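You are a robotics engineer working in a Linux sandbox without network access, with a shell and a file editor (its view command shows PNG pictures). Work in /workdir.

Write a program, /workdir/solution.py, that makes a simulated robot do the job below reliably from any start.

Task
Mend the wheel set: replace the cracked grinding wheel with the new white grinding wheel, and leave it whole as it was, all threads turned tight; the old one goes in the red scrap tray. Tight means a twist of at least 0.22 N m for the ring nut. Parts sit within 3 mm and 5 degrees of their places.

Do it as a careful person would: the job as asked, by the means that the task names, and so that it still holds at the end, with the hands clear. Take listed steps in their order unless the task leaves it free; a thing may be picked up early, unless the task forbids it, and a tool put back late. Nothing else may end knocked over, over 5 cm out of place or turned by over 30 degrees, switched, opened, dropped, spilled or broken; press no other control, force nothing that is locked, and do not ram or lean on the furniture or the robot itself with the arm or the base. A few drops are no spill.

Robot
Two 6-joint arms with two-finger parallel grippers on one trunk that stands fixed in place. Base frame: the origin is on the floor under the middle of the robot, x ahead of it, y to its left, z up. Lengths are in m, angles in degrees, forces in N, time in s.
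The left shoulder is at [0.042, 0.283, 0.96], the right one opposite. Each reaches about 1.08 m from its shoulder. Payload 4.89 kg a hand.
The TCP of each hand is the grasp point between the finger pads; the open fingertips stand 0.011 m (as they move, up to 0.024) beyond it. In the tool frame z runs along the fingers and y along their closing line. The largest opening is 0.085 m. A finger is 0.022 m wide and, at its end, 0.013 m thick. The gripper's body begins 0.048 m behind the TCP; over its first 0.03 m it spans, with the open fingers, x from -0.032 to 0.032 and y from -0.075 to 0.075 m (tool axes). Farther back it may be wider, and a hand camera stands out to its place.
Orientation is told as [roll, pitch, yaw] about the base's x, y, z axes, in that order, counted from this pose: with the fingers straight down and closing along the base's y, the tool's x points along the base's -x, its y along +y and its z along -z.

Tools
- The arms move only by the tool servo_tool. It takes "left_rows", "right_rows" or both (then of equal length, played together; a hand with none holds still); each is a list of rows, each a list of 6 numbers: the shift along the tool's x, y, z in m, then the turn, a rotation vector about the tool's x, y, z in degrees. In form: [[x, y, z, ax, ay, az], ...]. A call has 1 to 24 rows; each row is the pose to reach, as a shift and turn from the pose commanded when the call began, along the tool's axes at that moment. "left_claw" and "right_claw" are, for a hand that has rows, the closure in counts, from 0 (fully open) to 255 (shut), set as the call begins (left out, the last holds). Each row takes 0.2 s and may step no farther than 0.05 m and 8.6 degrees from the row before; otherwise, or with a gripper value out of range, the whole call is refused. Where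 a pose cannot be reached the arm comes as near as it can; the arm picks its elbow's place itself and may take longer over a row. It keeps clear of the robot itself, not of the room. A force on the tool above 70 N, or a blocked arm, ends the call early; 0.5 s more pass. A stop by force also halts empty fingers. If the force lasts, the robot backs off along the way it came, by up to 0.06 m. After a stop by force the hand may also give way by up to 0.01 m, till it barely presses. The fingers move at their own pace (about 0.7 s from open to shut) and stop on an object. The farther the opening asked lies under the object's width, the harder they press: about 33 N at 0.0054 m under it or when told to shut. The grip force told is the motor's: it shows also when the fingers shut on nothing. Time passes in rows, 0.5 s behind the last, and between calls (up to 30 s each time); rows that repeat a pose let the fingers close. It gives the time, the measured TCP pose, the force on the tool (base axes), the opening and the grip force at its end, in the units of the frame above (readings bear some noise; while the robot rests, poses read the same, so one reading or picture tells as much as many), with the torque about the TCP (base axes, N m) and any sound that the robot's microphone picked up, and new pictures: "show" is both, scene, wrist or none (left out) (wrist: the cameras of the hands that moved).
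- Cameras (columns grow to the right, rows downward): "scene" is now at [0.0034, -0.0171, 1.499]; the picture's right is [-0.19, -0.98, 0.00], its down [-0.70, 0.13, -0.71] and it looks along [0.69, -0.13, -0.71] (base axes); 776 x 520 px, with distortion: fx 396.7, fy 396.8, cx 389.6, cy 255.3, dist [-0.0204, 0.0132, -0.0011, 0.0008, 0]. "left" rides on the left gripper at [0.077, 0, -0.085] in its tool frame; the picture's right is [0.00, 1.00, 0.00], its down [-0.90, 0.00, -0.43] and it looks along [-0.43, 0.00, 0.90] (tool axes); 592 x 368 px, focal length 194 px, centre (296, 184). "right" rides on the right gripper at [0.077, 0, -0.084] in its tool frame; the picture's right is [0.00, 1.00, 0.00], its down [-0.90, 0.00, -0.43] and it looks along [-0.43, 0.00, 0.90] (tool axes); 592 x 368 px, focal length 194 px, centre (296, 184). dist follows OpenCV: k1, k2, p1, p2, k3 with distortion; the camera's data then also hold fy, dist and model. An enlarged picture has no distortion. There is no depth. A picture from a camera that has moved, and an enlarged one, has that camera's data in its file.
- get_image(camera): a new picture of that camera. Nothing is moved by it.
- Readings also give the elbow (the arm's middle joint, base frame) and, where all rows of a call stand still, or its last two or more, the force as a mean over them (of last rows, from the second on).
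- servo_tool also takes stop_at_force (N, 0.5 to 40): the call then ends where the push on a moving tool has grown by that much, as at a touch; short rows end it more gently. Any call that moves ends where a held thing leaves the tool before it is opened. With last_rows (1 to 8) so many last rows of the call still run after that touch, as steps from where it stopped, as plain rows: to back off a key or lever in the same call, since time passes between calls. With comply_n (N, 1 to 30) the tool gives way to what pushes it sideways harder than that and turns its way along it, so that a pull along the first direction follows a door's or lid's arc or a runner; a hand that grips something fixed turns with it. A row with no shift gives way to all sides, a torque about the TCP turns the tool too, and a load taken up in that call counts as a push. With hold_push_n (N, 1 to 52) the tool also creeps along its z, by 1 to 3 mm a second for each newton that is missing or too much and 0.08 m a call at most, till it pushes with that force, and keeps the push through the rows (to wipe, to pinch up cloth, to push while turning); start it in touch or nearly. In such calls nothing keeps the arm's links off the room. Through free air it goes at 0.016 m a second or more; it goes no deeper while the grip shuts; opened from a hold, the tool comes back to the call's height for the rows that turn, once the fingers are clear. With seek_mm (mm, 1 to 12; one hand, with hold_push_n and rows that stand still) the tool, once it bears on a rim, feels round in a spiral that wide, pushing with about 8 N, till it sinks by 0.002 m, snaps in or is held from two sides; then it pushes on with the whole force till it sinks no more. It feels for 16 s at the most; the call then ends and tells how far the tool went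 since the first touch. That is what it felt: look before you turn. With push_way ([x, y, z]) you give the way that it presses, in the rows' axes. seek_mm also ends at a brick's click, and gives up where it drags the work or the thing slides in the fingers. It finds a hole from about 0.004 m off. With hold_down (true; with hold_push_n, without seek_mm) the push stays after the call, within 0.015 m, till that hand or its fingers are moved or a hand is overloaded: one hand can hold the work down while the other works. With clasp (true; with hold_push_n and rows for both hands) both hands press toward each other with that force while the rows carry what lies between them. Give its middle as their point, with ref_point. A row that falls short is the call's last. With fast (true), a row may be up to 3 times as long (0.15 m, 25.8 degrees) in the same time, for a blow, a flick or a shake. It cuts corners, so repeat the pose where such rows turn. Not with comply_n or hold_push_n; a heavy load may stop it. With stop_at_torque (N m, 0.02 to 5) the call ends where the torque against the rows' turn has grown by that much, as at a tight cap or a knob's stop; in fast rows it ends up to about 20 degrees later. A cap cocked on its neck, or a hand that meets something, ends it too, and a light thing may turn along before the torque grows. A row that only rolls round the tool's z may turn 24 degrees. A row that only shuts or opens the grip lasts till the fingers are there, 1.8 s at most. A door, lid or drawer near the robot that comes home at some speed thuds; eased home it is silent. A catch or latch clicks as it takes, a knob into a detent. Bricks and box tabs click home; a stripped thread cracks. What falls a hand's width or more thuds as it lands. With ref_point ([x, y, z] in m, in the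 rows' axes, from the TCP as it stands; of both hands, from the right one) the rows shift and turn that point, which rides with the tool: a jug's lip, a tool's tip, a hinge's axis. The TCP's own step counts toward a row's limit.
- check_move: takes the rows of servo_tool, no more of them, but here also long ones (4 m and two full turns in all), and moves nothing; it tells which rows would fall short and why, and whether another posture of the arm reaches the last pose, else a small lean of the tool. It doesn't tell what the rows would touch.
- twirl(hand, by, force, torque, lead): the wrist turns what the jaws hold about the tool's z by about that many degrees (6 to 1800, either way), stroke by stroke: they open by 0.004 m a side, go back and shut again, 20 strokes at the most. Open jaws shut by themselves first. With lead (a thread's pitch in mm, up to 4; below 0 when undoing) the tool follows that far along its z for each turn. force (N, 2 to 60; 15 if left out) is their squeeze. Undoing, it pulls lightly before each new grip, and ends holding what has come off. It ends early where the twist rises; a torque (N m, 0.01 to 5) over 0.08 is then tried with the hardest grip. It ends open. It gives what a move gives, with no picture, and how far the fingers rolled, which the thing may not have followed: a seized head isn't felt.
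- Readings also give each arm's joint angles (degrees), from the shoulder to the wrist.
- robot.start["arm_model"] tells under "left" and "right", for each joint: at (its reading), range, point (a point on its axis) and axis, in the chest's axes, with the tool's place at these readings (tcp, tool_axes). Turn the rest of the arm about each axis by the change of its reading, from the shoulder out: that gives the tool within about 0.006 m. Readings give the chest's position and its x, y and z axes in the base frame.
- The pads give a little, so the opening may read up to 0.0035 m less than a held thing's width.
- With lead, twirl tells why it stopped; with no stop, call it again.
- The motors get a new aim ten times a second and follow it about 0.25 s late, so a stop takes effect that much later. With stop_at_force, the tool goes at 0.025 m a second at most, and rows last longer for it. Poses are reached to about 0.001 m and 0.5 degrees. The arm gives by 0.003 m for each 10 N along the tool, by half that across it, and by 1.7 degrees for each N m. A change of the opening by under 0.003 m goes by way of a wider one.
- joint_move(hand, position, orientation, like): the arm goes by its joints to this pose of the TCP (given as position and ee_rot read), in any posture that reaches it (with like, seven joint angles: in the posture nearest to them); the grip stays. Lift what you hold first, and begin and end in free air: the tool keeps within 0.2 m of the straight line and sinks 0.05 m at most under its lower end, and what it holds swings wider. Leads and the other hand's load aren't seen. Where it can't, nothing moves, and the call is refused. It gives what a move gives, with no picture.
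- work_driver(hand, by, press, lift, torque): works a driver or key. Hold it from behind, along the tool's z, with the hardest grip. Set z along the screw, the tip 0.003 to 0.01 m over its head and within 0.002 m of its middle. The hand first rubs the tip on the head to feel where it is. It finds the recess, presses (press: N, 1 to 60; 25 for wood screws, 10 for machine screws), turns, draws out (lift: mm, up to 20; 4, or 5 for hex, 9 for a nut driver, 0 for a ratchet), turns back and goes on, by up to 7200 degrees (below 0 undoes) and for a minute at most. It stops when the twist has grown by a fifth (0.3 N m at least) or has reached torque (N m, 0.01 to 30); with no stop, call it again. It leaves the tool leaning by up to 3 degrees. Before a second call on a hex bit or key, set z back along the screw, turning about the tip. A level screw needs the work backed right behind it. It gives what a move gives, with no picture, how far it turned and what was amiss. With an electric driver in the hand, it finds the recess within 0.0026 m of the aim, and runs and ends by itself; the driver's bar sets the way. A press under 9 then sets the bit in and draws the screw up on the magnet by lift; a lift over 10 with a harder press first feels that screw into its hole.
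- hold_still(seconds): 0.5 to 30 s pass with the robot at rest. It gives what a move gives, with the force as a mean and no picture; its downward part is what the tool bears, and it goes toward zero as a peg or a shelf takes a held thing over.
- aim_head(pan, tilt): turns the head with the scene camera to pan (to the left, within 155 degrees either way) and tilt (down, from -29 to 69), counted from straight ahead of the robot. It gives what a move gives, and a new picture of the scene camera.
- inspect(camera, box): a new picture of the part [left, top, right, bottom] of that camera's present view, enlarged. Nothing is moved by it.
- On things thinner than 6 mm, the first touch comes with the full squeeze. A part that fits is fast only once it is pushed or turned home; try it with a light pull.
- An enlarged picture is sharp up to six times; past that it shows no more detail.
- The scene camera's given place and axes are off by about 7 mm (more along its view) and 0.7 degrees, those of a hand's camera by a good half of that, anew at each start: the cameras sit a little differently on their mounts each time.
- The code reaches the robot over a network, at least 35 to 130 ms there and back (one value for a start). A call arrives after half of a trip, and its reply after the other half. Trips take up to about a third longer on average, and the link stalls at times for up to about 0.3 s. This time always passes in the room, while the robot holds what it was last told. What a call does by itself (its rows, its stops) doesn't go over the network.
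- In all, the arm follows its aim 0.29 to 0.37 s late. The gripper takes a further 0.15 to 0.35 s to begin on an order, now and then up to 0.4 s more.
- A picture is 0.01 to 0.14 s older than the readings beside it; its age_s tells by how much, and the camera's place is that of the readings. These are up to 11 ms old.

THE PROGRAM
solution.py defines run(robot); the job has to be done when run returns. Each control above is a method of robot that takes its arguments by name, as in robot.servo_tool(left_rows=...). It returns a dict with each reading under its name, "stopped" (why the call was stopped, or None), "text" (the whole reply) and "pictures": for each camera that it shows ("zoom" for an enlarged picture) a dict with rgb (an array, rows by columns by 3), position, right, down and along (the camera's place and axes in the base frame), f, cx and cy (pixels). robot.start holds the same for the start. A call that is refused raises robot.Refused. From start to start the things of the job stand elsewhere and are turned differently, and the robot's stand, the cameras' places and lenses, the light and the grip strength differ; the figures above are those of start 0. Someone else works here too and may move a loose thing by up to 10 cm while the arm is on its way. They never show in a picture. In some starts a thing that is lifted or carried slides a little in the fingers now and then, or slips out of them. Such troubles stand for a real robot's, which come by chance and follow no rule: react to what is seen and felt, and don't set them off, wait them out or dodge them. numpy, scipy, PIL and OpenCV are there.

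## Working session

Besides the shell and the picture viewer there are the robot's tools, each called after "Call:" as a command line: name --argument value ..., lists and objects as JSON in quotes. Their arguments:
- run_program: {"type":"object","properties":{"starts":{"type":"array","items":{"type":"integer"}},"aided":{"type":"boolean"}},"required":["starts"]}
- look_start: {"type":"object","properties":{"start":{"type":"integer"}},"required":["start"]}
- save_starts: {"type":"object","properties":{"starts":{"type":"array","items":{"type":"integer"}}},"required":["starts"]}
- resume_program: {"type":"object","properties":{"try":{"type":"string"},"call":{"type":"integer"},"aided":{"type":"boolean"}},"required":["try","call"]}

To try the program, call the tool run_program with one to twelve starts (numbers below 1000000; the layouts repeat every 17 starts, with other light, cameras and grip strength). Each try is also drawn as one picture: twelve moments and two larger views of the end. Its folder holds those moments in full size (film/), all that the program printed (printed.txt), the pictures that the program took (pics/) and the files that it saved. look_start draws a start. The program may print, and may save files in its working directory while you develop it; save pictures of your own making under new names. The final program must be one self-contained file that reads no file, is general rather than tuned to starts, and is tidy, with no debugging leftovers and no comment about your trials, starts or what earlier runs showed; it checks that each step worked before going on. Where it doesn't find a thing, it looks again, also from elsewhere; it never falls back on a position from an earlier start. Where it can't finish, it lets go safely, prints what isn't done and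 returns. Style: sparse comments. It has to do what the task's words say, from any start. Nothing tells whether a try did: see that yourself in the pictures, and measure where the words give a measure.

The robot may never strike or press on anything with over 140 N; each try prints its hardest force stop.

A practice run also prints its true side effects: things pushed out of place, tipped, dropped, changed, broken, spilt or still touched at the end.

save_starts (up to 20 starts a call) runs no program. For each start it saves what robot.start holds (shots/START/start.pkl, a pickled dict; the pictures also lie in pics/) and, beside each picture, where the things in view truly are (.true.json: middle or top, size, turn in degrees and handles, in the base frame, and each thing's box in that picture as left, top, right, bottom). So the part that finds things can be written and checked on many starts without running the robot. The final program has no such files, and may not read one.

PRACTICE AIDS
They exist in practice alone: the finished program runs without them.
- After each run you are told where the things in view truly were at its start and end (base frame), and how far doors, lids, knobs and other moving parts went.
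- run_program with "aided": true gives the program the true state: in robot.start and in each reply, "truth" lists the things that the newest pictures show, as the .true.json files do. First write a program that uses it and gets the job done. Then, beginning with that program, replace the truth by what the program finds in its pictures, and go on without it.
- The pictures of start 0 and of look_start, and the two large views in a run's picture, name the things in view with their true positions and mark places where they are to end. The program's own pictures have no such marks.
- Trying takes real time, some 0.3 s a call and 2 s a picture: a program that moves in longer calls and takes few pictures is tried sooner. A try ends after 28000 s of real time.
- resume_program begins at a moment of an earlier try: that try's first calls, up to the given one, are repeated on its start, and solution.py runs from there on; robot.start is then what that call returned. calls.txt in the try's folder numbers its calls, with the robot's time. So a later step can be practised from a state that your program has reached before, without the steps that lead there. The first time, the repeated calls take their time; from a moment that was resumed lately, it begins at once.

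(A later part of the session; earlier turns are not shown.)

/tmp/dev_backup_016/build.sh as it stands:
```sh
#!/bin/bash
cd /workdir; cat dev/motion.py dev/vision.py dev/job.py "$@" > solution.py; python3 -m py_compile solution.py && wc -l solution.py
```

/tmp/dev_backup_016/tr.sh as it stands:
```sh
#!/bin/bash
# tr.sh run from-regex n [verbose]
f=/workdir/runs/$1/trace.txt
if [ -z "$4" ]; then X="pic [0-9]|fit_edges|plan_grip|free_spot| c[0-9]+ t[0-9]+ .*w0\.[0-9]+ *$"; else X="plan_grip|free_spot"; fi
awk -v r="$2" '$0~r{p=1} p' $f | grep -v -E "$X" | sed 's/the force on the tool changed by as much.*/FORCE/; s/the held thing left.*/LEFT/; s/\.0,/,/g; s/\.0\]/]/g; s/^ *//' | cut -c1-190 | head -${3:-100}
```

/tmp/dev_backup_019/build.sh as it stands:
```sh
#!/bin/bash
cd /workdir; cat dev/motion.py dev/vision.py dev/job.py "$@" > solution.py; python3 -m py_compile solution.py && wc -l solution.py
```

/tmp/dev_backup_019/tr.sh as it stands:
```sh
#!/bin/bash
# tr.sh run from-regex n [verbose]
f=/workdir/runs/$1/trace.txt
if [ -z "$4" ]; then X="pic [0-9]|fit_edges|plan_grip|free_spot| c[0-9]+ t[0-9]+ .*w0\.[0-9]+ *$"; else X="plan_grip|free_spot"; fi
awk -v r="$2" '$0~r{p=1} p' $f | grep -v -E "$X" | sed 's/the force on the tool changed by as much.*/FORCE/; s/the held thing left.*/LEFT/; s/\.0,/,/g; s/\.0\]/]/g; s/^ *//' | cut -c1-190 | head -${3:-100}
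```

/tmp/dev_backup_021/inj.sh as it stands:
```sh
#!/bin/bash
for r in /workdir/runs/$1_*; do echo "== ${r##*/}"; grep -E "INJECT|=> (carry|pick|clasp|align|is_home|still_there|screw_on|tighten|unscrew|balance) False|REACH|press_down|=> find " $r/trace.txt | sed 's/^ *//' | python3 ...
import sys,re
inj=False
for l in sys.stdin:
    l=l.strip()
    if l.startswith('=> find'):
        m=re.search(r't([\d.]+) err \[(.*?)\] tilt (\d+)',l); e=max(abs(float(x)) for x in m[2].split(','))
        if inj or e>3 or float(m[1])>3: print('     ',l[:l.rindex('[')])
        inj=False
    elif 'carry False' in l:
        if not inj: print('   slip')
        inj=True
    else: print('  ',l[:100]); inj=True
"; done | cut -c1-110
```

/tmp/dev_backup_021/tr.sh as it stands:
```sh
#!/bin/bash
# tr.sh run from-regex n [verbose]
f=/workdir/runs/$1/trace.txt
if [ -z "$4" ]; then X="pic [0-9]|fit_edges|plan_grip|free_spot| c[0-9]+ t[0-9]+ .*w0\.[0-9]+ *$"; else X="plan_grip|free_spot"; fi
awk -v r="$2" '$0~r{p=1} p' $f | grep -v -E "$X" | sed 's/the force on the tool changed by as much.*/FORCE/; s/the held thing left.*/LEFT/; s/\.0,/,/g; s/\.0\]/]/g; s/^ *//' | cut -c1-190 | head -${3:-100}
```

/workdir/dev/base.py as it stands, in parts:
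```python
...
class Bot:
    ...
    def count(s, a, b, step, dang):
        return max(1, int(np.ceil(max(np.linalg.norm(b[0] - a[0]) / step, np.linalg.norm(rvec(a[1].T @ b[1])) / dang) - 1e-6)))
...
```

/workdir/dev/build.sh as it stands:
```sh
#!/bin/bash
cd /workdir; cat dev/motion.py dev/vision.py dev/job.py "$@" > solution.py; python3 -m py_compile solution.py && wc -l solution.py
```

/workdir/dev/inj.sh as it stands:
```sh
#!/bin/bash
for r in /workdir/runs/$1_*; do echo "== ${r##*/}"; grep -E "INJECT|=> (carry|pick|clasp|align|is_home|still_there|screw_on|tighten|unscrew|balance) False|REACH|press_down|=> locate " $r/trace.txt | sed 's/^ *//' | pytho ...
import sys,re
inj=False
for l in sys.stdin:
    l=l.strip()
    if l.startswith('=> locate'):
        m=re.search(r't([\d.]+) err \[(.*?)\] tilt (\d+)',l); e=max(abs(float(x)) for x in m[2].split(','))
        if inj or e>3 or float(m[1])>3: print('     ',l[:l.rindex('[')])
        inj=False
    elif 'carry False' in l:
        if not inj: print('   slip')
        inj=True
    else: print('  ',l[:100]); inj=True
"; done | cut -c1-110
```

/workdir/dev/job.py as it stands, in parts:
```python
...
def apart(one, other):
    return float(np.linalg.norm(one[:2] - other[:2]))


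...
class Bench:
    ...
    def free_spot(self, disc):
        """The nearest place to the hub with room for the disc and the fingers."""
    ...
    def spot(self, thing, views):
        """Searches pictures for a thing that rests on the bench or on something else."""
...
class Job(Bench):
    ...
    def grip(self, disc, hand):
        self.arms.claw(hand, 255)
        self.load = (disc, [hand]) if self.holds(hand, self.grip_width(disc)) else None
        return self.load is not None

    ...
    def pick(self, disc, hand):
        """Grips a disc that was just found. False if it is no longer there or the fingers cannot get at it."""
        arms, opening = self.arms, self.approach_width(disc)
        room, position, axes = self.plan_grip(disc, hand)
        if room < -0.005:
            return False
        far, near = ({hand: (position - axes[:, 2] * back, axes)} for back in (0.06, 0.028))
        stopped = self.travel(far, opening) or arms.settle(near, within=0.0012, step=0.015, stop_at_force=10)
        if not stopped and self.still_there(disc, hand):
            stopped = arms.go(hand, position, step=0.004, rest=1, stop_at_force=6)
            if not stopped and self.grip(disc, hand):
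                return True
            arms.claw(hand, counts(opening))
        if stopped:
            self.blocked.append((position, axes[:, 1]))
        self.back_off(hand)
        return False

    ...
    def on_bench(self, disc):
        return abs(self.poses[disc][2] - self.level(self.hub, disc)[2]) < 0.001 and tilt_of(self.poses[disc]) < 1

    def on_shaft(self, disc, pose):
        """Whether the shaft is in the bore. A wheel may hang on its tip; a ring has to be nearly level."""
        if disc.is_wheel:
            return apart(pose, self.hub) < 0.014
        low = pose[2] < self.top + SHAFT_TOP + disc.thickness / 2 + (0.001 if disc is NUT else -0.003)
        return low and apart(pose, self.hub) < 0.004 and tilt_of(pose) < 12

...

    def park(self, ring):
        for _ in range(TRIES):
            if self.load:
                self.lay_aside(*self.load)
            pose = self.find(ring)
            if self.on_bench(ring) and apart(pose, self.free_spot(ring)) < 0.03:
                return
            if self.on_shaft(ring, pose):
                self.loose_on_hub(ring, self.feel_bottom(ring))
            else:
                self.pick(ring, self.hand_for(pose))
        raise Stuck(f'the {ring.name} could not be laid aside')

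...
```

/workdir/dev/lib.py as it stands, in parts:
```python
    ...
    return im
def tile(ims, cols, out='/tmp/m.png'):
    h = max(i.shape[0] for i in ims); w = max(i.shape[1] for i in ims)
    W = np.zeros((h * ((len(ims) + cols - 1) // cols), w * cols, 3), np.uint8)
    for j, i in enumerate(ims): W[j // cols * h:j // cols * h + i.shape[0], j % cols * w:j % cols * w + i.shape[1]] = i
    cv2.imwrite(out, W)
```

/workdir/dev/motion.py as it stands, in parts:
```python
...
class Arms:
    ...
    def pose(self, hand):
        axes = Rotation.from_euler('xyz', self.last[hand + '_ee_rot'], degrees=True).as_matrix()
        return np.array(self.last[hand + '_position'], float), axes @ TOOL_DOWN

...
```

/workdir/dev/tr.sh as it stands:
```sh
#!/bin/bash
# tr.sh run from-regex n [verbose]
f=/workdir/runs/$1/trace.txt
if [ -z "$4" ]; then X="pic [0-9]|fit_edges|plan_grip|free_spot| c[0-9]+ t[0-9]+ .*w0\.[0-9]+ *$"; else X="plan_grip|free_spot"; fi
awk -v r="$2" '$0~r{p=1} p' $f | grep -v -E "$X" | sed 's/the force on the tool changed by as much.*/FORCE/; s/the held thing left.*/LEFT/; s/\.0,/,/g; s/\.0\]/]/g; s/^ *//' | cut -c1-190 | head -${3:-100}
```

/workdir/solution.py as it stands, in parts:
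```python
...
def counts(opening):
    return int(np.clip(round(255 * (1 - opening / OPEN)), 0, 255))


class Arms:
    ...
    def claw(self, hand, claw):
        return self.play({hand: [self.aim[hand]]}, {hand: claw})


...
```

```bash
cd /workdir; ls -l --time-style=full-iso runs/028_*/trace.txt runs/029_*/trace.txt | cut -c24-; dev/tr.sh 029_start79 'take_off flange' 45; dev/inj.sh 029 | head -120
```

```text
t 80002 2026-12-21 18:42:21.336522275 +0000 runs/028_start64/trace.txt
t 49677 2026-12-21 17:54:49.284423981 +0000 runs/028_start67/trace.txt
t 46034 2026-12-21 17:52:19.376418814 +0000 runs/028_start72/trace.txt
t 47403 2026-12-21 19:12:13.536584042 +0000 runs/029_start75/trace.txt
t 86563 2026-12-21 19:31:41.960624311 +0000 runs/029_start76/trace.txt
t 79964 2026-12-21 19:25:02.348610539 +0000 runs/029_start77/trace.txt
t 86512 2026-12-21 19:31:49.884624584 +0000 runs/029_start78/trace.txt
t 38565 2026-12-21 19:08:30.480576354 +0000 runs/029_start79/trace.txt
t 50982 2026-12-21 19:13:44.388587173 +0000 runs/029_start80/trace.txt
t 48562 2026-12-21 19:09:31.124578445 +0000 runs/029_start81/trace.txt
t 98334 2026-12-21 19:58:23.632679512 +0000 runs/029_start82/trace.txt
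take_off flange
park flange
put_down flange (right) [0.5723, -0.3049, 0.7262] t0.0 0
carry flange (right) [0.5723, -0.3049, 0.7262] t0.0 0
TRUTH wheel flange [0.718, -0.071, 0.836] -87.0 0
TRUTH wheel flange [0.573, -0.305, 0.738] -87.0 0
=> carry True 
c176 t377 r [0.5722, -0.3052, 0.7534] y0 F[-0, -1, 1] Tz-0.01 g42 w0.0541 in row 2 (right hand): FORCE
=> put_down True 
find flange
search scrap tray ([0.7125, 0.1872, 0.7359] t0, 0.8583) err [-5.5, -2.8, 0.9] tilt 0
nudge ring nut ([0.6077, -0.2249, 0.7272] t0, 0.8321) err [0.7, 0.1, 0.2] tilt 0
nudge white wheel ([0.719, -0.3088, 0.7678] t0.1, 0.8811) err [1, 1.2, 0.8] tilt 0
locate flange
search flange ([0.5739, -0.3062, 0.7302] t0, 0.4598) err [0.9, -1.2, -6.8] tilt 0
search flange ([0.5735, -0.304, 0.7302] t0, 0.4254) err [0.5, 1, -6.8] tilt 0
=> locate [0.5723, -0.3052, 0.7376] t0.8 err [-0.7, -0.2, 0.6] tilt 0 [0.5723, -0.3052, 0.7376] t0.8
pick flange right
still_there flange right
nudge flange ([0.5715, -0.3051, 0.7376] t0.8, 0.6523) err [-1.5, -0.1, 0.6] tilt 0
=> still_there True 
=> pick True 
put_down flange (right) [0.5723, -0.3049, 0.7262] t0.0 0
carry flange (right) [0.5723, -0.3049, 0.7262] t0.0 0
=> carry True 
c198 t426 r [0.5727, -0.3056, 0.7536] y0 F[0, -1, -0] Tz-0.01 g41 w0.0539 in row 3 (right hand): FORCE
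=> put_down True 
find flange
search scrap tray ([0.712, 0.1869, 0.7367] t0, 0.8591) err [-6, -3.1, 1.7] tilt 0
nudge ring nut ([0.6077, -0.225, 0.7272] t0, 0.8321) err [0.7, 0, 0.2] tilt 0
nudge white wheel ([0.7192, -0.3088, 0.7678] t0.1, 0.8813) err [1.2, 1.2, 0.8] tilt 0
locate flange
search flange ([0.5744, -0.3068, 0.7302] t0, 0.4752) err [0.4, -1.8, -6.8] tilt 0
search flange ([0.5741, -0.305, 0.7302] t0, 0.4393) err [0.1, 0, -6.8] tilt 0
=> locate [0.5732, -0.3056, 0.7373] t1.1 err [-0.8, -0.6, 0.3] tilt 0 [0.5732, -0.3056, 0.7373] t1.1
pick flange right
still_there flange right
nudge flange ([0.5725, -0.3053, 0.7373] t1.1, 0.6478) err [-1.5, -0.3, 0.3] tilt 0
=> still_there True 
=> pick True 
put_down flange (right) [0.5723, -0.3049, 0.7262] t0.0 0
carry flange (right) [0.5723, -0.3049, 0.7262] t0.0 0
=> carry True 
c220 t475 r [0.5733, -0.306, 0.7543] y0 F[1, 0, 0] Tz-0.02 g42 w0.0538 in row 2 (right hand): FORCE
=> put_down True 
== 029_start75
   => still_there False
   => pick False
      => locate [0.6981, 0.0147, 0.7262] t0.0 err [1.1, 0.7, 0.2] tilt 0 
== 029_start76
   INJECT misplace spacer ring [ 0.8675 -0.1169  0.7372  0.      0.      0.    ]
      => locate [0.7124, -0.0697, 0.7272] t0.0 err [-0.6, -0.7, 0.2] tilt 0 
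      => locate [0.8696, -0.1339, 0.7335] t24.0 err [-0.4, 0.1, -0.5] tilt 25 
== 029_start77
   => still_there False
   => pick False
      => locate [0.5762, -0.0576, 0.7273] t0.0 err [1.2, -0.6, 0.3] tilt 0 
   slip
      => locate [0.5738, -0.057, 0.7273] t0.0 err [0.8, 0.0, 0.3] tilt 0 
   INJECT misplace spacer ring [ 0.7187 -0.0658  0.7373  0.      0.      0.    ]
      => locate [0.5708, 0.0066, 0.7273] t0.0 err [0.8, -0.4, 0.3] tilt 0 
== 029_start78
   INJECT misplace spacer ring [ 0.8177 -0.0666  0.7371  0.      0.      0.    ]
      => locate [0.6636, -0.0213, 0.7271] t0.0 err [-0.4, -1.3, 0.1] tilt 0 
   => still_there False
   => clasp False
      => locate [0.8189, -0.0871, 0.7326] t21.9 err [-0.1, -0.1, -0.4] tilt 22 
      => locate [0.819, -0.0875, 0.7281] t6.9 err [0.0, -0.5, -4.9] tilt 22 
      => locate [0.819, -0.0871, 0.7323] t21.6 err [-0.0, -0.1, -0.7] tilt 22 
   slip
      => locate [0.7379, 0.0097, 0.7359] t33.6 err [-1.1, -1.3, -0.1] tilt 32 
== 029_start79
== 029_start80
   => still_there False
   => pick False
      => locate [0.6294, -0.2707, 0.7253] t0.0 err [-0.6, -0.7, 0.3] tilt 0 
== 029_start81
   INJECT misplace flange [0.7181 0.0999 0.7263 0.     0.     0.    ]
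      => locate [0.7181, 0.1006, 0.7263] t0.0 err [0.1, 0.6, 0.3] tilt 0 
   => still_there False
   => pick False
      => locate [0.7295, 0.1049, 0.7253] t0.0 err [-0.5, -0.1, 0.3] tilt 0 
== 029_start82
   INJECT misplace ring nut [0.7681 0.0791 0.7391 0.     0.     0.    ]
      => locate [0.6143, 0.0306, 0.7271] t0.0 err [0.3, 0.6, 0.1] tilt 0 
      => locate [0.7654, 0.0291, 0.834] t23.5 err [-2.6, -53.9, 95.0] tilt 0 
      => locate [0.7798, 0.0256, 0.8387] t34.5 err [11.8, -57.4, 99.7] tilt 0 
   => still_there False
   => pick False
      => locate [0.7796, 0.0758, 0.8064] t26.3 err [11.6, -7.2, 67.4] tilt 0 
   => still_there False
   => pick False
      => locate [0.6631, -0.125, 0.7251] t0.0 err [0.1, -0.0, 0.1] tilt 0 
```

```bash
cd /workdir; python3 - <<'EOF'
p='dev/job.py'; s=open(p).read()
old='''            if self.on_bench(ring) and apart(pose, self.free_spot(ring)) < 0.03:
                return
            if self.on_shaft(ring, pose):
'''
new='''            if apart(pose, self.free_spot(ring)) < 0.03:
                if self.on_bench(ring):
                    return
                self.room[np.linalg.norm(self.spots - pose[:2], axis=1) < 0.05] = 0
            if self.on_shaft(ring, pose):
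'''
assert s.count(old)==1; s=s.replace(old,new)
old='''    def park(self, ring):
'''
new='''    def park(self, ring):
        """Lays a ring flat on a free spot. A spot where it will not lie flat is given up."""
'''
assert s.count(old)==1; s=s.replace(old,new)
open(p,'w').write(s)
EOF
dev/tr.sh 029_start82 'INJECT misplace' 900 | grep -v -E "^search (ring nut|scrap)|^nudge|balance|support" | cut -c1-150 | head -150
```

```text
INJECT misplace ring nut [0.7681 0.0791 0.7391 0.     0.     0.    ]
pick ring nut left
still_there ring nut left
=> still_there True 
=> pick True 
carry ring nut (left) [0.7681, 0.0791, 0.7391] t0.0 90
TRUTH ring nut [0.663, -0.124, 0.737] 147.0 0
TRUTH ring nut [0.768, 0.079, 0.838] -123.0 1
=> carry True 
TRUTH ring nut [0.768, 0.08, 0.79] -123.0 1
TRUTH ring nut [0.768, 0.082, 0.744] -130.0 35
c211 t508 l [0.7684, 0.0804, 0.7591] y90 F[1, 1, 1] Tz0.00 g32 w0.0501 in row 24 (left hand): FORCE
TRUTH ring nut [0.768, 0.083, 0.739] -130.0 0
locate white wheel
search white wheel ([0.6142, 0.0306, 0.7272] t0, 0.8785) err [0.2, 0.6, 0.2] tilt 0
=> locate [0.6143, 0.0306, 0.7271] t0.0 err [0.3, 0.6, 0.1] tilt 0 [0.6143, 0.0306, 0.7271] t0.0
lower_wheel 
clasp white wheel
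still_there white wheel left
=> still_there True 
TRUTH white grinding wheel [0.615, 0.031, 0.73] -91.0 0
=> clasp True 
carry white wheel (left, right) [0.7681, 0.0301, 0.7791] t0.0
TRUTH white grinding wheel [0.614, 0.03, 0.748] -91.0 0
TRUTH white grinding wheel [0.769, 0.03, 0.836] -91.0 0
=> carry True 
align white wheel
search white wheel ([0.7683, 0.0298, 0.8352] t1.9, 0.6918) err [-0.7, -0.2, -0.8] tilt 1
search white wheel ([0.7679, 0.0311, 0.8359] t0.8, 0.6966) err [-0.1, 1.1, -1.1] tilt 1
=> align True err [-0, -0.1, -0] tilt 1 [0.768, 0.0299, 0.837] t0.5
TRUTH white grinding wheel [0.768, 0.031, 0.78] -91.0 0
=> lower_wheel True 
is_home white wheel
feel 0.7866 -90 6
c245 t584 l [0.7684, 0.0303, 0.8098] y-90 F[-0, 0, 1] Tz0.01 g0 w0.0379 in row 18 (left hand): FORCE
=> feel 0.7865 
feel 0.7866 0 6
c249 t596 l [0.7686, 0.03, 0.8096] y-0 F[0, 0, 2] Tz0.02 g0 w0.0381 in row 18 (left hand): FORCE
=> feel 0.7863 
=> is_home True 
fit flange
mount_ring flange
find flange
locate ring nut
=> locate [0.7654, 0.0291, 0.834] t23.5 err [-2.6, -53.9, 95] tilt 0 [0.7654, 0.0291, 0.834] t23.5
locate flange
search flange ([0.5919, 0.1783, 0.7255] t0, 0.6074) err [-0.1, 0.3, -0.5] tilt 0
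=> locate [0.592, 0.1782, 0.7261] t0.0 err [-0, 0.2, 0.1] tilt 0 [0.592, 0.1782, 0.7261] t0.0
bring_ring flange
pick flange left
still_there flange left
=> still_there True 
=> pick True 
thread_on flange
carry flange (left) [0.7681, 0.0301, 0.7931] t0.0 0
TRUTH wheel flange [0.591, 0.178, 0.737] -87.0 0
TRUTH wheel flange [0.768, 0.031, 0.867] -87.0 0
=> carry True 
in_hand flange
=> in_hand ([0.7688, 0.0306, 0.8668] t0.1, [0.7679, 0.0306, 0.8671] t0.1) err [0.8, 0.6, -0.2] tilt 0err [-0.1, 0.6, 0.1] tilt 0
TRUTH wheel flange [0.768, 0.03, 0.798] -87.0 0
TRUTH wheel flange [0.768, 0.03, 0.793] -87.0 0
=> thread_on True 
=> bring_ring True 
is_home flange
feel 0.7996 -90 6
c421 t1172 l [0.7682, 0.0309, 0.8225] y-90 F[0, 0, 1] Tz0.00 g0 w0.0382 in row 14 (left hand): FORCE
=> feel 0.7992 
feel 0.7996 0 6
c425 t1183 l [0.7687, 0.0301, 0.8225] y-0 F[-0, 0, 1] Tz0.03 g1 w0.0382 in row 14 (left hand): FORCE
=> feel 0.7992 
=> is_home True 
fit spacer ring
mount_ring spacer ring
find spacer ring
locate spacer ring
search spacer ring ([0.5991, -0.1803, 0.7241] t0, 0.8301) err [0.1, -0.3, -0.9] tilt 0
=> locate [0.5988, -0.1804, 0.7251] t0.0 err [-0.2, -0.4, 0.1] tilt 0 [0.5988, -0.1804, 0.7251] t0.0
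bring_ring spacer ring
pick spacer ring left
still_there spacer ring left
=> still_there True 
=> pick True 
thread_on spacer ring
carry spacer ring (left) [0.7681, 0.0301, 0.8051] t0.0 0
TRUTH spacer ring [0.599, -0.18, 0.735] -87.0 0
TRUTH spacer ring [0.768, 0.031, 0.866] -87.0 0
=> carry True 
in_hand spacer ring
=> in_hand ([0.7683, 0.0305, 0.8653] t0.1, [0.768, 0.0305, 0.8654] t0.1) err [0.3, -0.5, -0.7] tilt 0err [0, -0.5, -0.6] tilt 0
TRUTH spacer ring [0.768, 0.031, 0.864] -87.0 0
TRUTH spacer ring [0.768, 0.03, 0.866] -87.0 0
TRUTH spacer ring [0.768, 0.03, 0.805] -87.0 0
=> thread_on True 
=> bring_ring True 
is_home spacer ring
feel 0.8106 -90 6
c457 t1253 l [0.7682, 0.0296, 0.8337] y-90 F[-0, 0, 2] Tz0.01 g0 w0.0376 in row 11 (left hand): FORCE
=> feel 0.8104 
feel 0.8106 0 6
c461 t1263 l [0.7679, 0.0297, 0.8337] y0 F[-0, -0, 1] Tz0.02 g0 w0.0376 in row 10 (left hand): FORCE
=> feel 0.8104 
=> is_home True 
fit ring nut
mount_nut 
find ring nut
locate ring nut
=> locate [0.7798, 0.0256, 0.8387] t34.5 err [11.8, -57.4, 99.7] tilt 0 [0.7798, 0.0256, 0.8387] t34.5
bring_ring ring nut
pick ring nut left
still_there ring nut left
=> still_there False 
=> pick False 
=> bring_ring False 
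find ring nut
locate ring nut
=> locate [0.7796, 0.0758, 0.8064] t26.3 err [11.6, -7.2, 67.4] tilt 0 [0.7796, 0.0758, 0.8064] t26.3
bring_ring ring nut
pick ring nut left
still_there ring nut left
=> still_there False 
=> pick False 
=> bring_ring False 
find ring nut
locate ring nut
feel 0.8106
c848 t2610 l [0.7683, 0.0303, 0.8336] y-0 F[0, -0, 1] Tz-0.02 g0 w0.0378 in row 10 (left hand): FORCE
=> feel 0.8103 
take_off spacer ring
park spacer ring
put_down spacer ring (left) [0.6631, -0.1249, 0.7251] t0.0 0
carry spacer ring (left) [0.6631, -0.1249, 0.7251] t0.0 0
TRUTH spacer ring [0.768, 0.03, 0.835] -86.0 0
TRUTH spacer ring [0.663, -0.125, 0.735] -86.0 0
=> carry True 
TRUTH spacer ring [0.663, -0.125, 0.726] -86.0 0
c855 t2628 l [0.663, -0.1248, 0.7447] y-0 F[0, -1, 1] Tz-0.02 g33 w0.0444 in row 7 (left hand): FORCE
=> put_down True 
find spacer ring
locate spacer ring
search spacer ring ([0.6632, -0.125, 0.7241] t0, 0.8309) err [0.2, 0, -0.9] tilt 0
=> locate [0.6631, -0.125, 0.7251] t0.0 err [0.1, -0, 0.1] tilt 0 [0.6631, -0.125, 0.7251] t0.0
take_off flange
park flange
put_down flange (left) [0.6431, -0.2049, 0.7261] t0.0 0
carry flange (left) [0.6431, -0.2049, 0.7261] t0.0 0
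TRUTH wheel flange [0.768, 0.03, 0.836] -87.0 0
TRUTH wheel flange [0.642, -0.204, 0.735] -87.0 0
=> carry True 
TRUTH wheel flange [0.643, -0.204, 0.726] -87.0 0
```

```bash
cd /workdir; python3 - <<'EOF'
p='dev/job.py'; s=open(p).read()
old='''            if not stopped and self.grip(disc, hand):
                return True
            arms.claw(hand, counts(opening))
'''
new='''            if not stopped and self.grip(disc, hand):
                self.guesses.pop(disc, None)
                return True
            arms.claw(hand, counts(opening))
'''
assert s.count(old)==1; s=s.replace(old,new)
open(p,'w').write(s)
EOF
dev/build.sh; python3 dev/lint.py; awk 'length>120' solution.py; grep -n -E "#|print\(|open\(|truth" solution.py; cp solution.py dev/solution_030.py
```

```text
1327 solution.py
undefined []
unused globals [None, '_', 'run']
unused attrs {'yellow'}
sag {'poses'}
outline {'ups'}
29:# Heights over the bench: on the hub, on the white wheel's stand, in the tray, and of a TCP that clears them all.
31:# The bench is free from FRONT before the hub to BACK behind it, where the instruction card stands.
324:# Heights of the parts' undersides over the bench when they sit on the hub.
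662:        # The cracked wheel is no rival: in shade the white one looks as grey.
700:            # Other bright metal can pass for the nut.
732:            print(f'The {disc.name} is not where it was seen.')
966:            print(f'The {disc.name} has slipped from the grip.')
1086:                print(f'The clasp on the {wheel.name} did not hold.')
1201:            print(f'The {ring.name} has slid in the fingers.')
1255:            print(f'Clearing the hub, since {trouble}.')
1317:                print(f'Stopped: {trouble}. Not done:', ', '.join(name for name, _ in steps[index:]) + '.')
1322:            print('The white wheel is on, the ring nut is tight and the cracked wheel is in the tray.')
```

Call:
run_program --starts '[112,113,114,115,116,117,118,119,120,121,122,123]'

```text
start 112: the program ran to its end; ended at 896 s after 427 calls; force stops 0; side effects: none; picture: runs/030_start112/film.png
truly, at the start (base frame, m): wheel hub middle [0.818, -0.02, 0.791], turned -90.0 degrees; white grinding wheel middle [0.818, -0.26, 0.767], turned -90.0 degrees; wheel flange middle [0.818, -0.02, 0.793], turned -90.0 degrees; spacer ring middle [0.818, -0.02, 0.805], turned -90.0 degrees; ring nut middle [0.818, -0.02, 0.819], turned -90.0 degrees; cracked grinding wheel middle [0.818, -0.02, 0.779], turned -90.0 degrees; wheel scrap top [0.818, 0.24, 0.724], turned -90.0 degrees; red scrap tray middle [0.818, 0.24, 0.735], turned -90.0 degrees
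truly, at the end (base frame, m): wheel hub middle [0.818, -0.02, 0.791], turned -93.0 degrees; white grinding wheel middle [0.818, -0.02, 0.779], turned -93.0 degrees; wheel flange middle [0.818, -0.02, 0.793], turned -90.0 degrees; spacer ring middle [0.818, -0.02, 0.805], turned -90.0 degrees; ring nut middle [0.818, -0.02, 0.819], turned -32.0 degrees; cracked grinding wheel middle [0.815, 0.241, 0.731], turned -88.0 degrees; wheel scrap top [0.818, 0.24, 0.724], turned -90.0 degrees
The white wheel is on, the ring nut is tight and the cracked wheel is in the tray.

start 113: the program ran to its end; ended at 867 s after 411 calls; force stops 0; side effects: none; picture: runs/030_start113/film.png
truly, at the start (base frame, m): wheel hub middle [0.718, -0.07, 0.791], turned -90.0 degrees; white grinding wheel middle [0.718, -0.31, 0.767], turned -90.0 degrees; wheel flange middle [0.718, -0.07, 0.793], turned -90.0 degrees; spacer ring middle [0.718, -0.07, 0.805], turned -90.0 degrees; ring nut middle [0.718, -0.07, 0.819], turned -90.0 degrees; cracked grinding wheel middle [0.718, -0.07, 0.779], turned -90.0 degrees; wheel scrap top [0.718, 0.19, 0.724], turned -90.0 degrees; red scrap tray middle [0.718, 0.19, 0.735], turned -90.0 degrees
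truly, at the end (base frame, m): wheel hub middle [0.718, -0.07, 0.791], turned -93.0 degrees; white grinding wheel middle [0.718, -0.07, 0.779], turned -93.0 degrees; wheel flange middle [0.718, -0.07, 0.793], turned -93.0 degrees; spacer ring middle [0.718, -0.07, 0.805], turned -91.0 degrees; ring nut middle [0.718, -0.07, 0.819], turned -29.0 degrees; cracked grinding wheel middle [0.712, 0.19, 0.731], turned -88.0 degrees; wheel scrap top [0.718, 0.19, 0.724], turned -90.0 degrees; red scrap tray middle [0.718, 0.19, 0.735], turned -90.0 degrees
The white wheel is on, the ring nut is tight and the cracked wheel is in the tray.

start 114: the program ran to its end; ended at 908 s after 412 calls; force stops 0; side effects: none; picture: runs/030_start114/film.png
truly, at the start (base frame, m): wheel hub middle [0.768, 0.03, 0.791], turned -90.0 degrees; white grinding wheel middle [0.768, -0.21, 0.767], turned -90.0 degrees; wheel flange middle [0.768, 0.03, 0.793], turned -90.0 degrees; spacer ring middle [0.768, 0.03, 0.805], turned -90.0 degrees; ring nut middle [0.768, 0.03, 0.819], turned -90.0 degrees; cracked grinding wheel middle [0.768, 0.03, 0.779], turned -90.0 degrees; wheel scrap top [0.768, 0.29, 0.724], turned -90.0 degrees; red scrap tray middle [0.768, 0.29, 0.735], turned -90.0 degrees
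truly, at the end (base frame, m): wheel hub middle [0.768, 0.03, 0.791], turned -93.0 degrees; white grinding wheel middle [0.768, 0.03, 0.779], turned -114.0 degrees; wheel flange middle [0.768, 0.03, 0.793], turned -91.0 degrees; spacer ring middle [0.768, 0.03, 0.805], turned -85.0 degrees; ring nut middle [0.768, 0.03, 0.819], turned -11.0 degrees; cracked grinding wheel middle [0.766, 0.286, 0.731], turned -88.0 degrees; wheel scrap top [0.768, 0.29, 0.724], turned -90.0 degrees; red scrap tray middle [0.768, 0.29, 0.735], turned -90.0 degrees
The white wheel has slipped from the grip.
The white wheel is on, the ring nut is tight and the cracked wheel is in the tray.

start 115: the program ran to its end; ended at 917 s after 453 calls; force stops 0; side effects: none; picture: runs/030_start115/film.png
truly, at the start (base frame, m): wheel hub middle [0.868, 0.03, 0.791], turned -90.0 degrees; white grinding wheel middle [0.868, -0.21, 0.767], turned -90.0 degrees; wheel flange middle [0.868, 0.03, 0.793], turned -90.0 degrees; spacer ring middle [0.868, 0.03, 0.805], turned -90.0 degrees; ring nut middle [0.868, 0.03, 0.819], turned -90.0 degrees; cracked grinding wheel middle [0.868, 0.03, 0.779], turned -90.0 degrees; wheel scrap top [0.868, 0.29, 0.724], turned -90.0 degrees; red scrap tray middle [0.868, 0.29, 0.735], turned -90.0 degrees
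truly, at the end (base frame, m): wheel hub middle [0.868, 0.03, 0.791], turned -93.0 degrees; white grinding wheel middle [0.868, 0.03, 0.779], turned -93.0 degrees; wheel flange middle [0.868, 0.03, 0.793], turned -60.0 degrees; spacer ring middle [0.868, 0.03, 0.805], turned -91.0 degrees; ring nut middle [0.868, 0.03, 0.819], turned -26.0 degrees; cracked grinding wheel middle [0.875, 0.286, 0.731], turned -88.0 degrees; wheel scrap top [0.868, 0.29, 0.724], turned -90.0 degrees
The white wheel is on, the ring nut is tight and the cracked wheel is in the tray.

start 116: the program ran to its end; ended at 902 s after 419 calls; force stops 0; side effects: none; picture: runs/030_start116/film.png
truly, at the start (base frame, m): wheel hub middle [0.768, 0.03, 0.791], turned -90.0 degrees; white grinding wheel middle [0.768, -0.21, 0.767], turned -90.0 degrees; wheel flange middle [0.768, 0.03, 0.793], turned -90.0 degrees; spacer ring middle [0.768, 0.03, 0.805], turned -90.0 degrees; ring nut middle [0.768, 0.03, 0.819], turned -90.0 degrees; cracked grinding wheel middle [0.768, 0.03, 0.779], turned -90.0 degrees; wheel scrap top [0.768, 0.29, 0.724], turned -90.0 degrees; red scrap tray middle [0.768, 0.29, 0.735], turned -90.0 degrees
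truly, at the end (base frame, m): wheel hub middle [0.768, 0.03, 0.791], turned -93.0 degrees; white grinding wheel middle [0.768, 0.03, 0.779], turned -95.0 degrees; wheel flange middle [0.768, 0.03, 0.793], turned -90.0 degrees; spacer ring middle [0.768, 0.03, 0.805], turned -90.0 degrees; ring nut middle [0.768, 0.03, 0.819], turned -29.0 degrees; cracked grinding wheel middle [0.761, 0.287, 0.731], turned -88.0 degrees; wheel scrap top [0.768, 0.29, 0.724], turned -90.0 degrees; red scrap tray middle [0.768, 0.29, 0.735], turned -90.0 degrees
The clasp on the white wheel did not hold.
The white wheel is on, the ring nut is tight and the cracked wheel is in the tray.

start 117: the program ran to its end; ended at 909 s after 408 calls; force stops 0; side effects: none; picture: runs/030_start117/film.png
truly, at the start (base frame, m): wheel hub middle [0.768, -0.02, 0.791], turned -90.0 degrees; white grinding wheel middle [0.768, -0.26, 0.767], turned -90.0 degrees; wheel flange middle [0.768, -0.02, 0.793], turned -90.0 degrees; spacer ring middle [0.768, -0.02, 0.805], turned -90.0 degrees; ring nut middle [0.768, -0.02, 0.819], turned -90.0 degrees; cracked grinding wheel middle [0.768, -0.02, 0.779], turned -90.0 degrees; wheel scrap top [0.768, 0.24, 0.724], turned -90.0 degrees; red scrap tray middle [0.768, 0.24, 0.735], turned -90.0 degrees
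truly, at the end (base frame, m): wheel hub middle [0.768, -0.02, 0.791], turned -93.0 degrees; white grinding wheel middle [0.768, -0.02, 0.779], turned -95.0 degrees; wheel flange middle [0.768, -0.02, 0.793], turned -91.0 degrees; spacer ring middle [0.768, -0.02, 0.805], turned -91.0 degrees; ring nut middle [0.768, -0.02, 0.819], turned -31.0 degrees; cracked grinding wheel middle [0.765, 0.235, 0.731], turned -87.0 degrees; wheel scrap top [0.768, 0.24, 0.724], turned -90.0 degrees; red scrap tray middle [0.768, 0.24, 0.735], turned -90.0 degrees
The white wheel is on, the ring nut is tight and the cracked wheel is in the tray.

start 118: the program ran to its end; ended at 1006 s after 472 calls; force stops 0; side effects: none; picture: runs/030_start118/film.png
truly, at the start (base frame, m): wheel hub middle [0.868, -0.07, 0.791], turned -90.0 degrees; white grinding wheel middle [0.868, -0.31, 0.767], turned -90.0 degrees; wheel flange middle [0.868, -0.07, 0.793], turned -90.0 degrees; spacer ring middle [0.868, -0.07, 0.805], turned -90.0 degrees; ring nut middle [0.868, -0.07, 0.819], turned -90.0 degrees; cracked grinding wheel middle [0.868, -0.07, 0.779], turned -90.0 degrees; wheel scrap top [0.868, 0.19, 0.724], turned -90.0 degrees; red scrap tray middle [0.868, 0.19, 0.735], turned -90.0 degrees
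truly, at the end (base frame, m): wheel hub middle [0.868, -0.07, 0.791], turned -93.0 degrees; white grinding wheel middle [0.868, -0.07, 0.779], turned -93.0 degrees; wheel flange middle [0.868, -0.07, 0.793], turned -92.0 degrees; spacer ring middle [0.868, -0.07, 0.805], turned -92.0 degrees; ring nut middle [0.868, -0.07, 0.819], turned -29.0 degrees; cracked grinding wheel middle [0.861, 0.189, 0.731], turned -88.0 degrees; wheel scrap top [0.868, 0.19, 0.724], turned -90.0 degrees
The clasp on the cracked wheel did not hold.
The white wheel is on, the ring nut is tight and the cracked wheel is in the tray.

start 119: the program ran to its end; ended at 1024 s after 487 calls; force stops 0; side effects: none; picture: runs/030_start119/film.png
truly, at the start (base frame, m): wheel hub middle [0.818, -0.07, 0.791], turned -90.0 degrees; white grinding wheel middle [0.818, -0.31, 0.767], turned -90.0 degrees; wheel flange middle [0.818, -0.07, 0.793], turned -90.0 degrees; spacer ring middle [0.818, -0.07, 0.805], turned -90.0 degrees; ring nut middle [0.818, -0.07, 0.819], turned -90.0 degrees; cracked grinding wheel middle [0.818, -0.07, 0.779], turned -90.0 degrees; wheel scrap top [0.818, 0.19, 0.724], turned -90.0 degrees; red scrap tray middle [0.818, 0.19, 0.735], turned -90.0 degrees
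truly, at the end (base frame, m): wheel hub middle [0.818, -0.07, 0.791], turned -93.0 degrees; white grinding wheel middle [0.818, -0.07, 0.779], turned -93.0 degrees; wheel flange middle [0.818, -0.07, 0.793], turned -90.0 degrees; spacer ring middle [0.818, -0.07, 0.805], turned -84.0 degrees; ring nut middle [0.818, -0.07, 0.819], turned -44.0 degrees; cracked grinding wheel middle [0.815, 0.191, 0.731], turned -87.0 degrees; wheel scrap top [0.818, 0.19, 0.724], turned -90.0 degrees
The white wheel is not where it was seen.
The white wheel is on, the ring nut is tight and the cracked wheel is in the tray.

start 120: the program ran to its end; ended at 1017 s after 463 calls; force stops 0; side effects: none; picture: runs/030_start120/film.png
truly, at the start (base frame, m): wheel hub middle [0.718, 0.08, 0.791], turned -90.0 degrees; white grinding wheel middle [0.718, -0.16, 0.767], turned -90.0 degrees; wheel flange middle [0.718, 0.08, 0.793], turned -90.0 degrees; spacer ring middle [0.718, 0.08, 0.805], turned -90.0 degrees; ring nut middle [0.718, 0.08, 0.819], turned -90.0 degrees; cracked grinding wheel middle [0.718, 0.08, 0.779], turned -90.0 degrees; wheel scrap top [0.718, 0.34, 0.724], turned -90.0 degrees; red scrap tray middle [0.718, 0.34, 0.735], turned -90.0 degrees
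truly, at the end (base frame, m): wheel hub middle [0.718, 0.08, 0.791], turned -93.0 degrees; white grinding wheel middle [0.718, 0.08, 0.779], turned -94.0 degrees; wheel flange middle [0.718, 0.08, 0.793], turned -91.0 degrees; spacer ring middle [0.718, 0.08, 0.805], turned -91.0 degrees; ring nut middle [0.718, 0.08, 0.819], turned -32.0 degrees; cracked grinding wheel middle [0.718, 0.337, 0.731], turned -88.0 degrees; wheel scrap top [0.718, 0.34, 0.724], turned -90.0 degrees; red scrap tray middle [0.718, 0.34, 0.735], turned -90.0 degrees
The white wheel is not where it was seen.
The white wheel is on, the ring nut is tight and the cracked wheel is in the tray.

start 121: the program ran to its end; ended at 1074 s after 416 calls; force stops 0; side effects: none; picture: runs/030_start121/film.png
truly, at the start (base frame, m): wheel hub middle [0.818, -0.02, 0.791], turned -90.0 degrees; white grinding wheel middle [0.818, -0.26, 0.767], turned -90.0 degrees; wheel flange middle [0.818, -0.02, 0.793], turned -90.0 degrees; spacer ring middle [0.818, -0.02, 0.805], turned -90.0 degrees; ring nut middle [0.818, -0.02, 0.819], turned -90.0 degrees; cracked grinding wheel middle [0.818, -0.02, 0.779], turned -90.0 degrees; wheel scrap top [0.818, 0.24, 0.724], turned -90.0 degrees; red scrap tray middle [0.818, 0.24, 0.735], turned -90.0 degrees
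truly, at the end (base frame, m): wheel hub middle [0.818, -0.02, 0.791], turned -90.0 degrees; white grinding wheel middle [0.801, -0.238, 0.766], turned -96.0 degrees; wheel flange middle [0.758, -0.154, 0.734], turned 38.0 degrees; spacer ring middle [0.647, -0.229, 0.725], turned -88.0 degrees; ring nut middle [0.715, -0.175, 0.727], turned 145.0 degrees; cracked grinding wheel middle [0.82, 0.239, 0.731], turned -88.0 degrees; wheel scrap top [0.818, 0.24, 0.724], turned -90.0 degrees
The flange has slipped from the grip.
Stopped: the flange could not be laid aside. Not done: fit the white wheel, fit the flange, fit the spacer ring, fit the ring nut, check the tray.

start 122: the program ran to its end; ended at 909 s after 430 calls; force stops 0; side effects: none; picture: runs/030_start122/film.png
truly, at the start (base frame, m): wheel hub middle [0.868, -0.07, 0.791], turned -90.0 degrees; white grinding wheel middle [0.868, -0.31, 0.767], turned -90.0 degrees; wheel flange middle [0.868, -0.07, 0.793], turned -90.0 degrees; spacer ring middle [0.868, -0.07, 0.805], turned -90.0 degrees; ring nut middle [0.868, -0.07, 0.819], turned -90.0 degrees; cracked grinding wheel middle [0.868, -0.07, 0.779], turned -90.0 degrees; wheel scrap top [0.868, 0.19, 0.724], turned -90.0 degrees
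truly, at the end (base frame, m): wheel hub middle [0.868, -0.07, 0.791], turned -93.0 degrees; white grinding wheel middle [0.868, -0.07, 0.779], turned -93.0 degrees; wheel flange middle [0.868, -0.07, 0.793], turned -91.0 degrees; spacer ring middle [0.868, -0.07, 0.805], turned -91.0 degrees; ring nut middle [0.868, -0.07, 0.819], turned -28.0 degrees; cracked grinding wheel middle [0.864, 0.185, 0.731], turned -89.0 degrees; wheel scrap top [0.868, 0.19, 0.724], turned -90.0 degrees
The white wheel has slipped from the grip.
The white wheel is on, the ring nut is tight and the cracked wheel is in the tray.

start 123: the program ran to its end; ended at 882 s after 392 calls; force stops 0; side effects: none; picture: runs/030_start123/film.png
truly, at the start (base frame, m): wheel hub middle [0.718, -0.02, 0.791], turned -90.0 degrees; white grinding wheel middle [0.718, -0.26, 0.767], turned -90.0 degrees; wheel flange middle [0.718, -0.02, 0.793], turned -90.0 degrees; spacer ring middle [0.718, -0.02, 0.805], turned -90.0 degrees; ring nut middle [0.718, -0.02, 0.819], turned -90.0 degrees; cracked grinding wheel middle [0.718, -0.02, 0.779], turned -90.0 degrees; wheel scrap top [0.718, 0.24, 0.724], turned -90.0 degrees; red scrap tray middle [0.718, 0.24, 0.735], turned -90.0 degrees
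truly, at the end (base frame, m): wheel hub middle [0.718, -0.02, 0.791], turned -93.0 degrees; white grinding wheel middle [0.718, -0.02, 0.779], turned -94.0 degrees; wheel flange middle [0.718, -0.02, 0.793], turned -93.0 degrees; spacer ring middle [0.718, -0.02, 0.805], turned -92.0 degrees; ring nut middle [0.718, -0.02, 0.819], turned -28.0 degrees; cracked grinding wheel middle [0.711, 0.238, 0.731], turned -88.0 degrees; wheel scrap top [0.718, 0.24, 0.724], turned -90.0 degrees; red scrap tray middle [0.718, 0.24, 0.735], turned -90.0 degrees
The white wheel is on, the ring nut is tight and the cracked wheel is in the tray.
```

View /workdir/runs/030_start121/film.png

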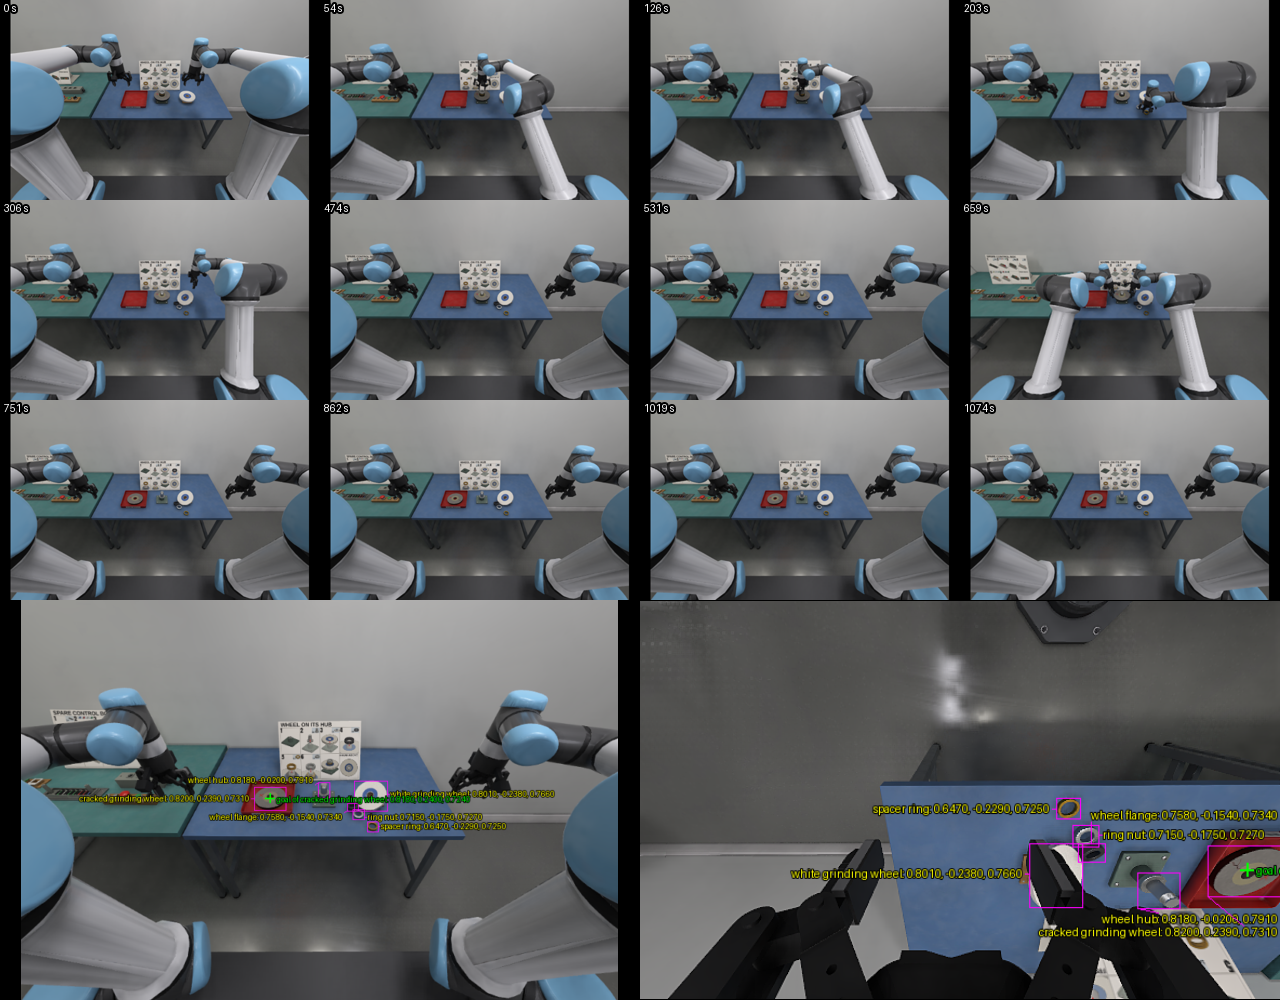

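```bash
cd /workdir; ls runs/030_start121 runs/030_start121/pics | tr '\n' ' ' | cut -c1-3000; echo; sed -n 95,175p runs/030_start121/calls.txt | cut -c1-140
```

```text
runs/030_start121: calls.txt film film.png pics printed.txt solution.py  runs/030_start121/pics: 000_left.json 000_left.png 000_right.json 000_right.png 000_scene.json 000_scene.png 002_scene.json 002_scene.png 006_left.json 006_left.png 010_left.json 010_left.png 013_left.json 013_left.png 015_left.json 015_left.png 019_right.json 019_right.png 022_right.json 022_right.png 024_right.json 024_right.png 027_right.json 027_right.png 035_scene.json 035_scene.png 036_zoom.json 036_zoom.png 037_scene.json 037_scene.png 038_zoom.json 038_zoom.png 040_right.json 040_right.png 043_right.json 043_right.png 102_scene.json 102_scene.png 103_zoom.json 103_zoom.png 105_right.json 105_right.png 107_right.json 107_right.png 122_scene.json 122_scene.png 123_zoom.json 123_zoom.png 126_right.json 126_right.png 128_right.json 128_right.png 141_scene.json 141_scene.png 142_zoom.json 142_zoom.png 144_right.json 144_right.png 146_right.json 146_right.png 149_right.json 149_right.png 155_right.json 155_right.png 161_scene.json 161_scene.png 162_zoom.json 162_zoom.png 164_right.json 164_right.png 166_right.json 166_right.png 169_right.json 169_right.png 172_right.json 172_right.png 174_right.json 174_right.png 177_right.json 177_right.png 179_scene.json 179_scene.png 180_zoom.json 180_zoom.png 182_right.json 182_right.png 184_right.json 184_right.png 186_right.json 186_right.png 189_scene.json 189_scene.png 190_zoom.json 190_zoom.png 192_right.json 192_right.png 194_right.json 194_right.png 196_right.json 196_right.png 199_scene.json 199_scene.png 200_zoom.json 200_zoom.png 202_right.json 202_right.png 204_right.json 204_right.png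 206_right.json 206_right.png 209_scene.json 209_scene.png 210_zoom.json 210_zoom.png 212_right.json 212_right.png 214_right.json 214_right.png 216_right.json 216_right.png 219_scene.json 219_scene.png 220_zoom.json 220_zoom.png 223_right.json 223_right.png 225_right.json 225_right.png 227_right.json 227_right.png 230_scene.json 230_scene.png 231_zoom.json 231_zoom.png 234_right.json 234_right.png 236_right.json 236_right.png 238_right.json 238_right.png 241_scene.json 241_scene.png 242_zoom.json 242_zoom.png 245_right.json 245_right.png 247_right.json 247_right.png 250_right.json 250_right.png 253_scene.json 253_scene.png 254_zoom.json 254_zoom.png 257_right.json 257_right.png 259_right.json 259_right.png 261_right.json 261_right.png 264_scene.json 264_scene.png 265_zoom.json 265_zoom.png 267_right.json 267_right.png 269_right.json 269_right.png 271_right.json 271_right.png 273_scene.json 273_scene.png 274_zoom.json 274_zoom.png 277_right.json 277_right.png 279_right.json 279_right.png 281_right.json 281_right.png 288_scene.json 288_scene.png 289_zoom.json 289_zoom.png 292_right.json 292_right.png 295_right.json 295_right.png 300_right.json 300_right.png 313_scene.json 313_scene.png 314_zoom.json 314_zoom.png 317_right.json 317_right.png 319_right.json 319_right.png 326_left.json 326_left.png 338_scene.json 338_scene.png 339_zoom.json 339_zoom

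95 208.6 s servo_tool
96 210.1 s servo_tool
97 212.6 s servo_tool
98 212.6 s get_image
99 212.7 s inspect
100 217.6 s servo_tool
101 218.9 s servo_tool
102 218.9 s get_image
103 222.6 s servo_tool
104 222.7 s get_image
105 228.5 s servo_tool
106 232.0 s servo_tool
107 233.3 s servo_tool
108 234.6 s servo_tool
109 236.5 s servo_tool
110 239.0 s servo_tool
111 242.0 s servo_tool
112 243.2 s servo_tool
113 244.3 s servo_tool
114 247.4 s servo_tool
115 247.4 s get_image
116 247.6 s inspect
117 252.9 s servo_tool
118 252.9 s get_image
119 256.6 s servo_tool
120 256.7 s get_image
121 264.2 s servo_tool
122 264.3 s get_image
123 274.5 s servo_tool
124 278.0 s servo_tool
125 280.4 s servo_tool
126 281.6 s servo_tool
127 281.7 s get_image
128 284.0 s servo_tool
129 284.9 s servo_tool
130 286.2 s servo_tool
131 287.6 s servo_tool
132 290.7 s servo_tool
133 290.8 s get_image
134 290.9 s inspect
135 296.0 s servo_tool
136 296.0 s get_image
137 299.8 s servo_tool
138 299.8 s get_image
139 306.3 s servo_tool
140 306.3 s get_image
141 316.6 s servo_tool
142 318.0 s servo_tool
143 318.1 s get_image
144 321.8 s servo_tool
145 321.9 s get_image
146 329.4 s servo_tool
147 329.4 s get_image
148 337.7 s servo_tool
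149 337.7 s get_image
150 337.9 s inspect
151 343.3 s servo_tool
152 343.3 s get_image
153 347.0 s servo_tool
154 347.1 s get_image
155 355.0 s servo_tool
156 355.0 s get_image
157 365.3 s servo_tool
158 365.3 s get_image
159 365.5 s inspect
160 370.6 s servo_tool
161 370.7 s get_image
162 374.4 s servo_tool
163 374.5 s get_image
164 382.2 s servo_tool
165 382.3 s get_image
166 392.0 s servo_tool
167 392.0 s get_image
168 392.1 s inspect
169 397.4 s servo_tool
170 397.5 s get_image
171 401.2 s servo_tool
172 401.3 s get_image
173 408.7 s servo_tool
174 408.8 s get_image
175 418.6 s servo_tool
```

```bash
cd /workdir/runs/030_start121/pics; python3 - <<'EOF'
import cv2,numpy as np
names=['123_zoom','142_zoom','162_zoom','144_right','146_right','149_right','155_right','164_right','166_right','169_right','172_right','174_right']
ims=[]
for n in names:
    im=cv2.imread(n+'.png'); im=cv2.resize(im,(592,int(im.shape[0]*592/im.shape[1]))); c=np.zeros((368,592,3),np.uint8); c[:min(368,im.shape[0])]=im[:368]; cv2.putText(c,n,(4,14),0,0.5,(0,255,255),1); ims.append(c)
cv2.imwrite('/tmp/m.png',np.vstack([np.hstack(ims[i:i+3]) for i in range(0,12,3)]))
EOF
```

```text
(no output)
```

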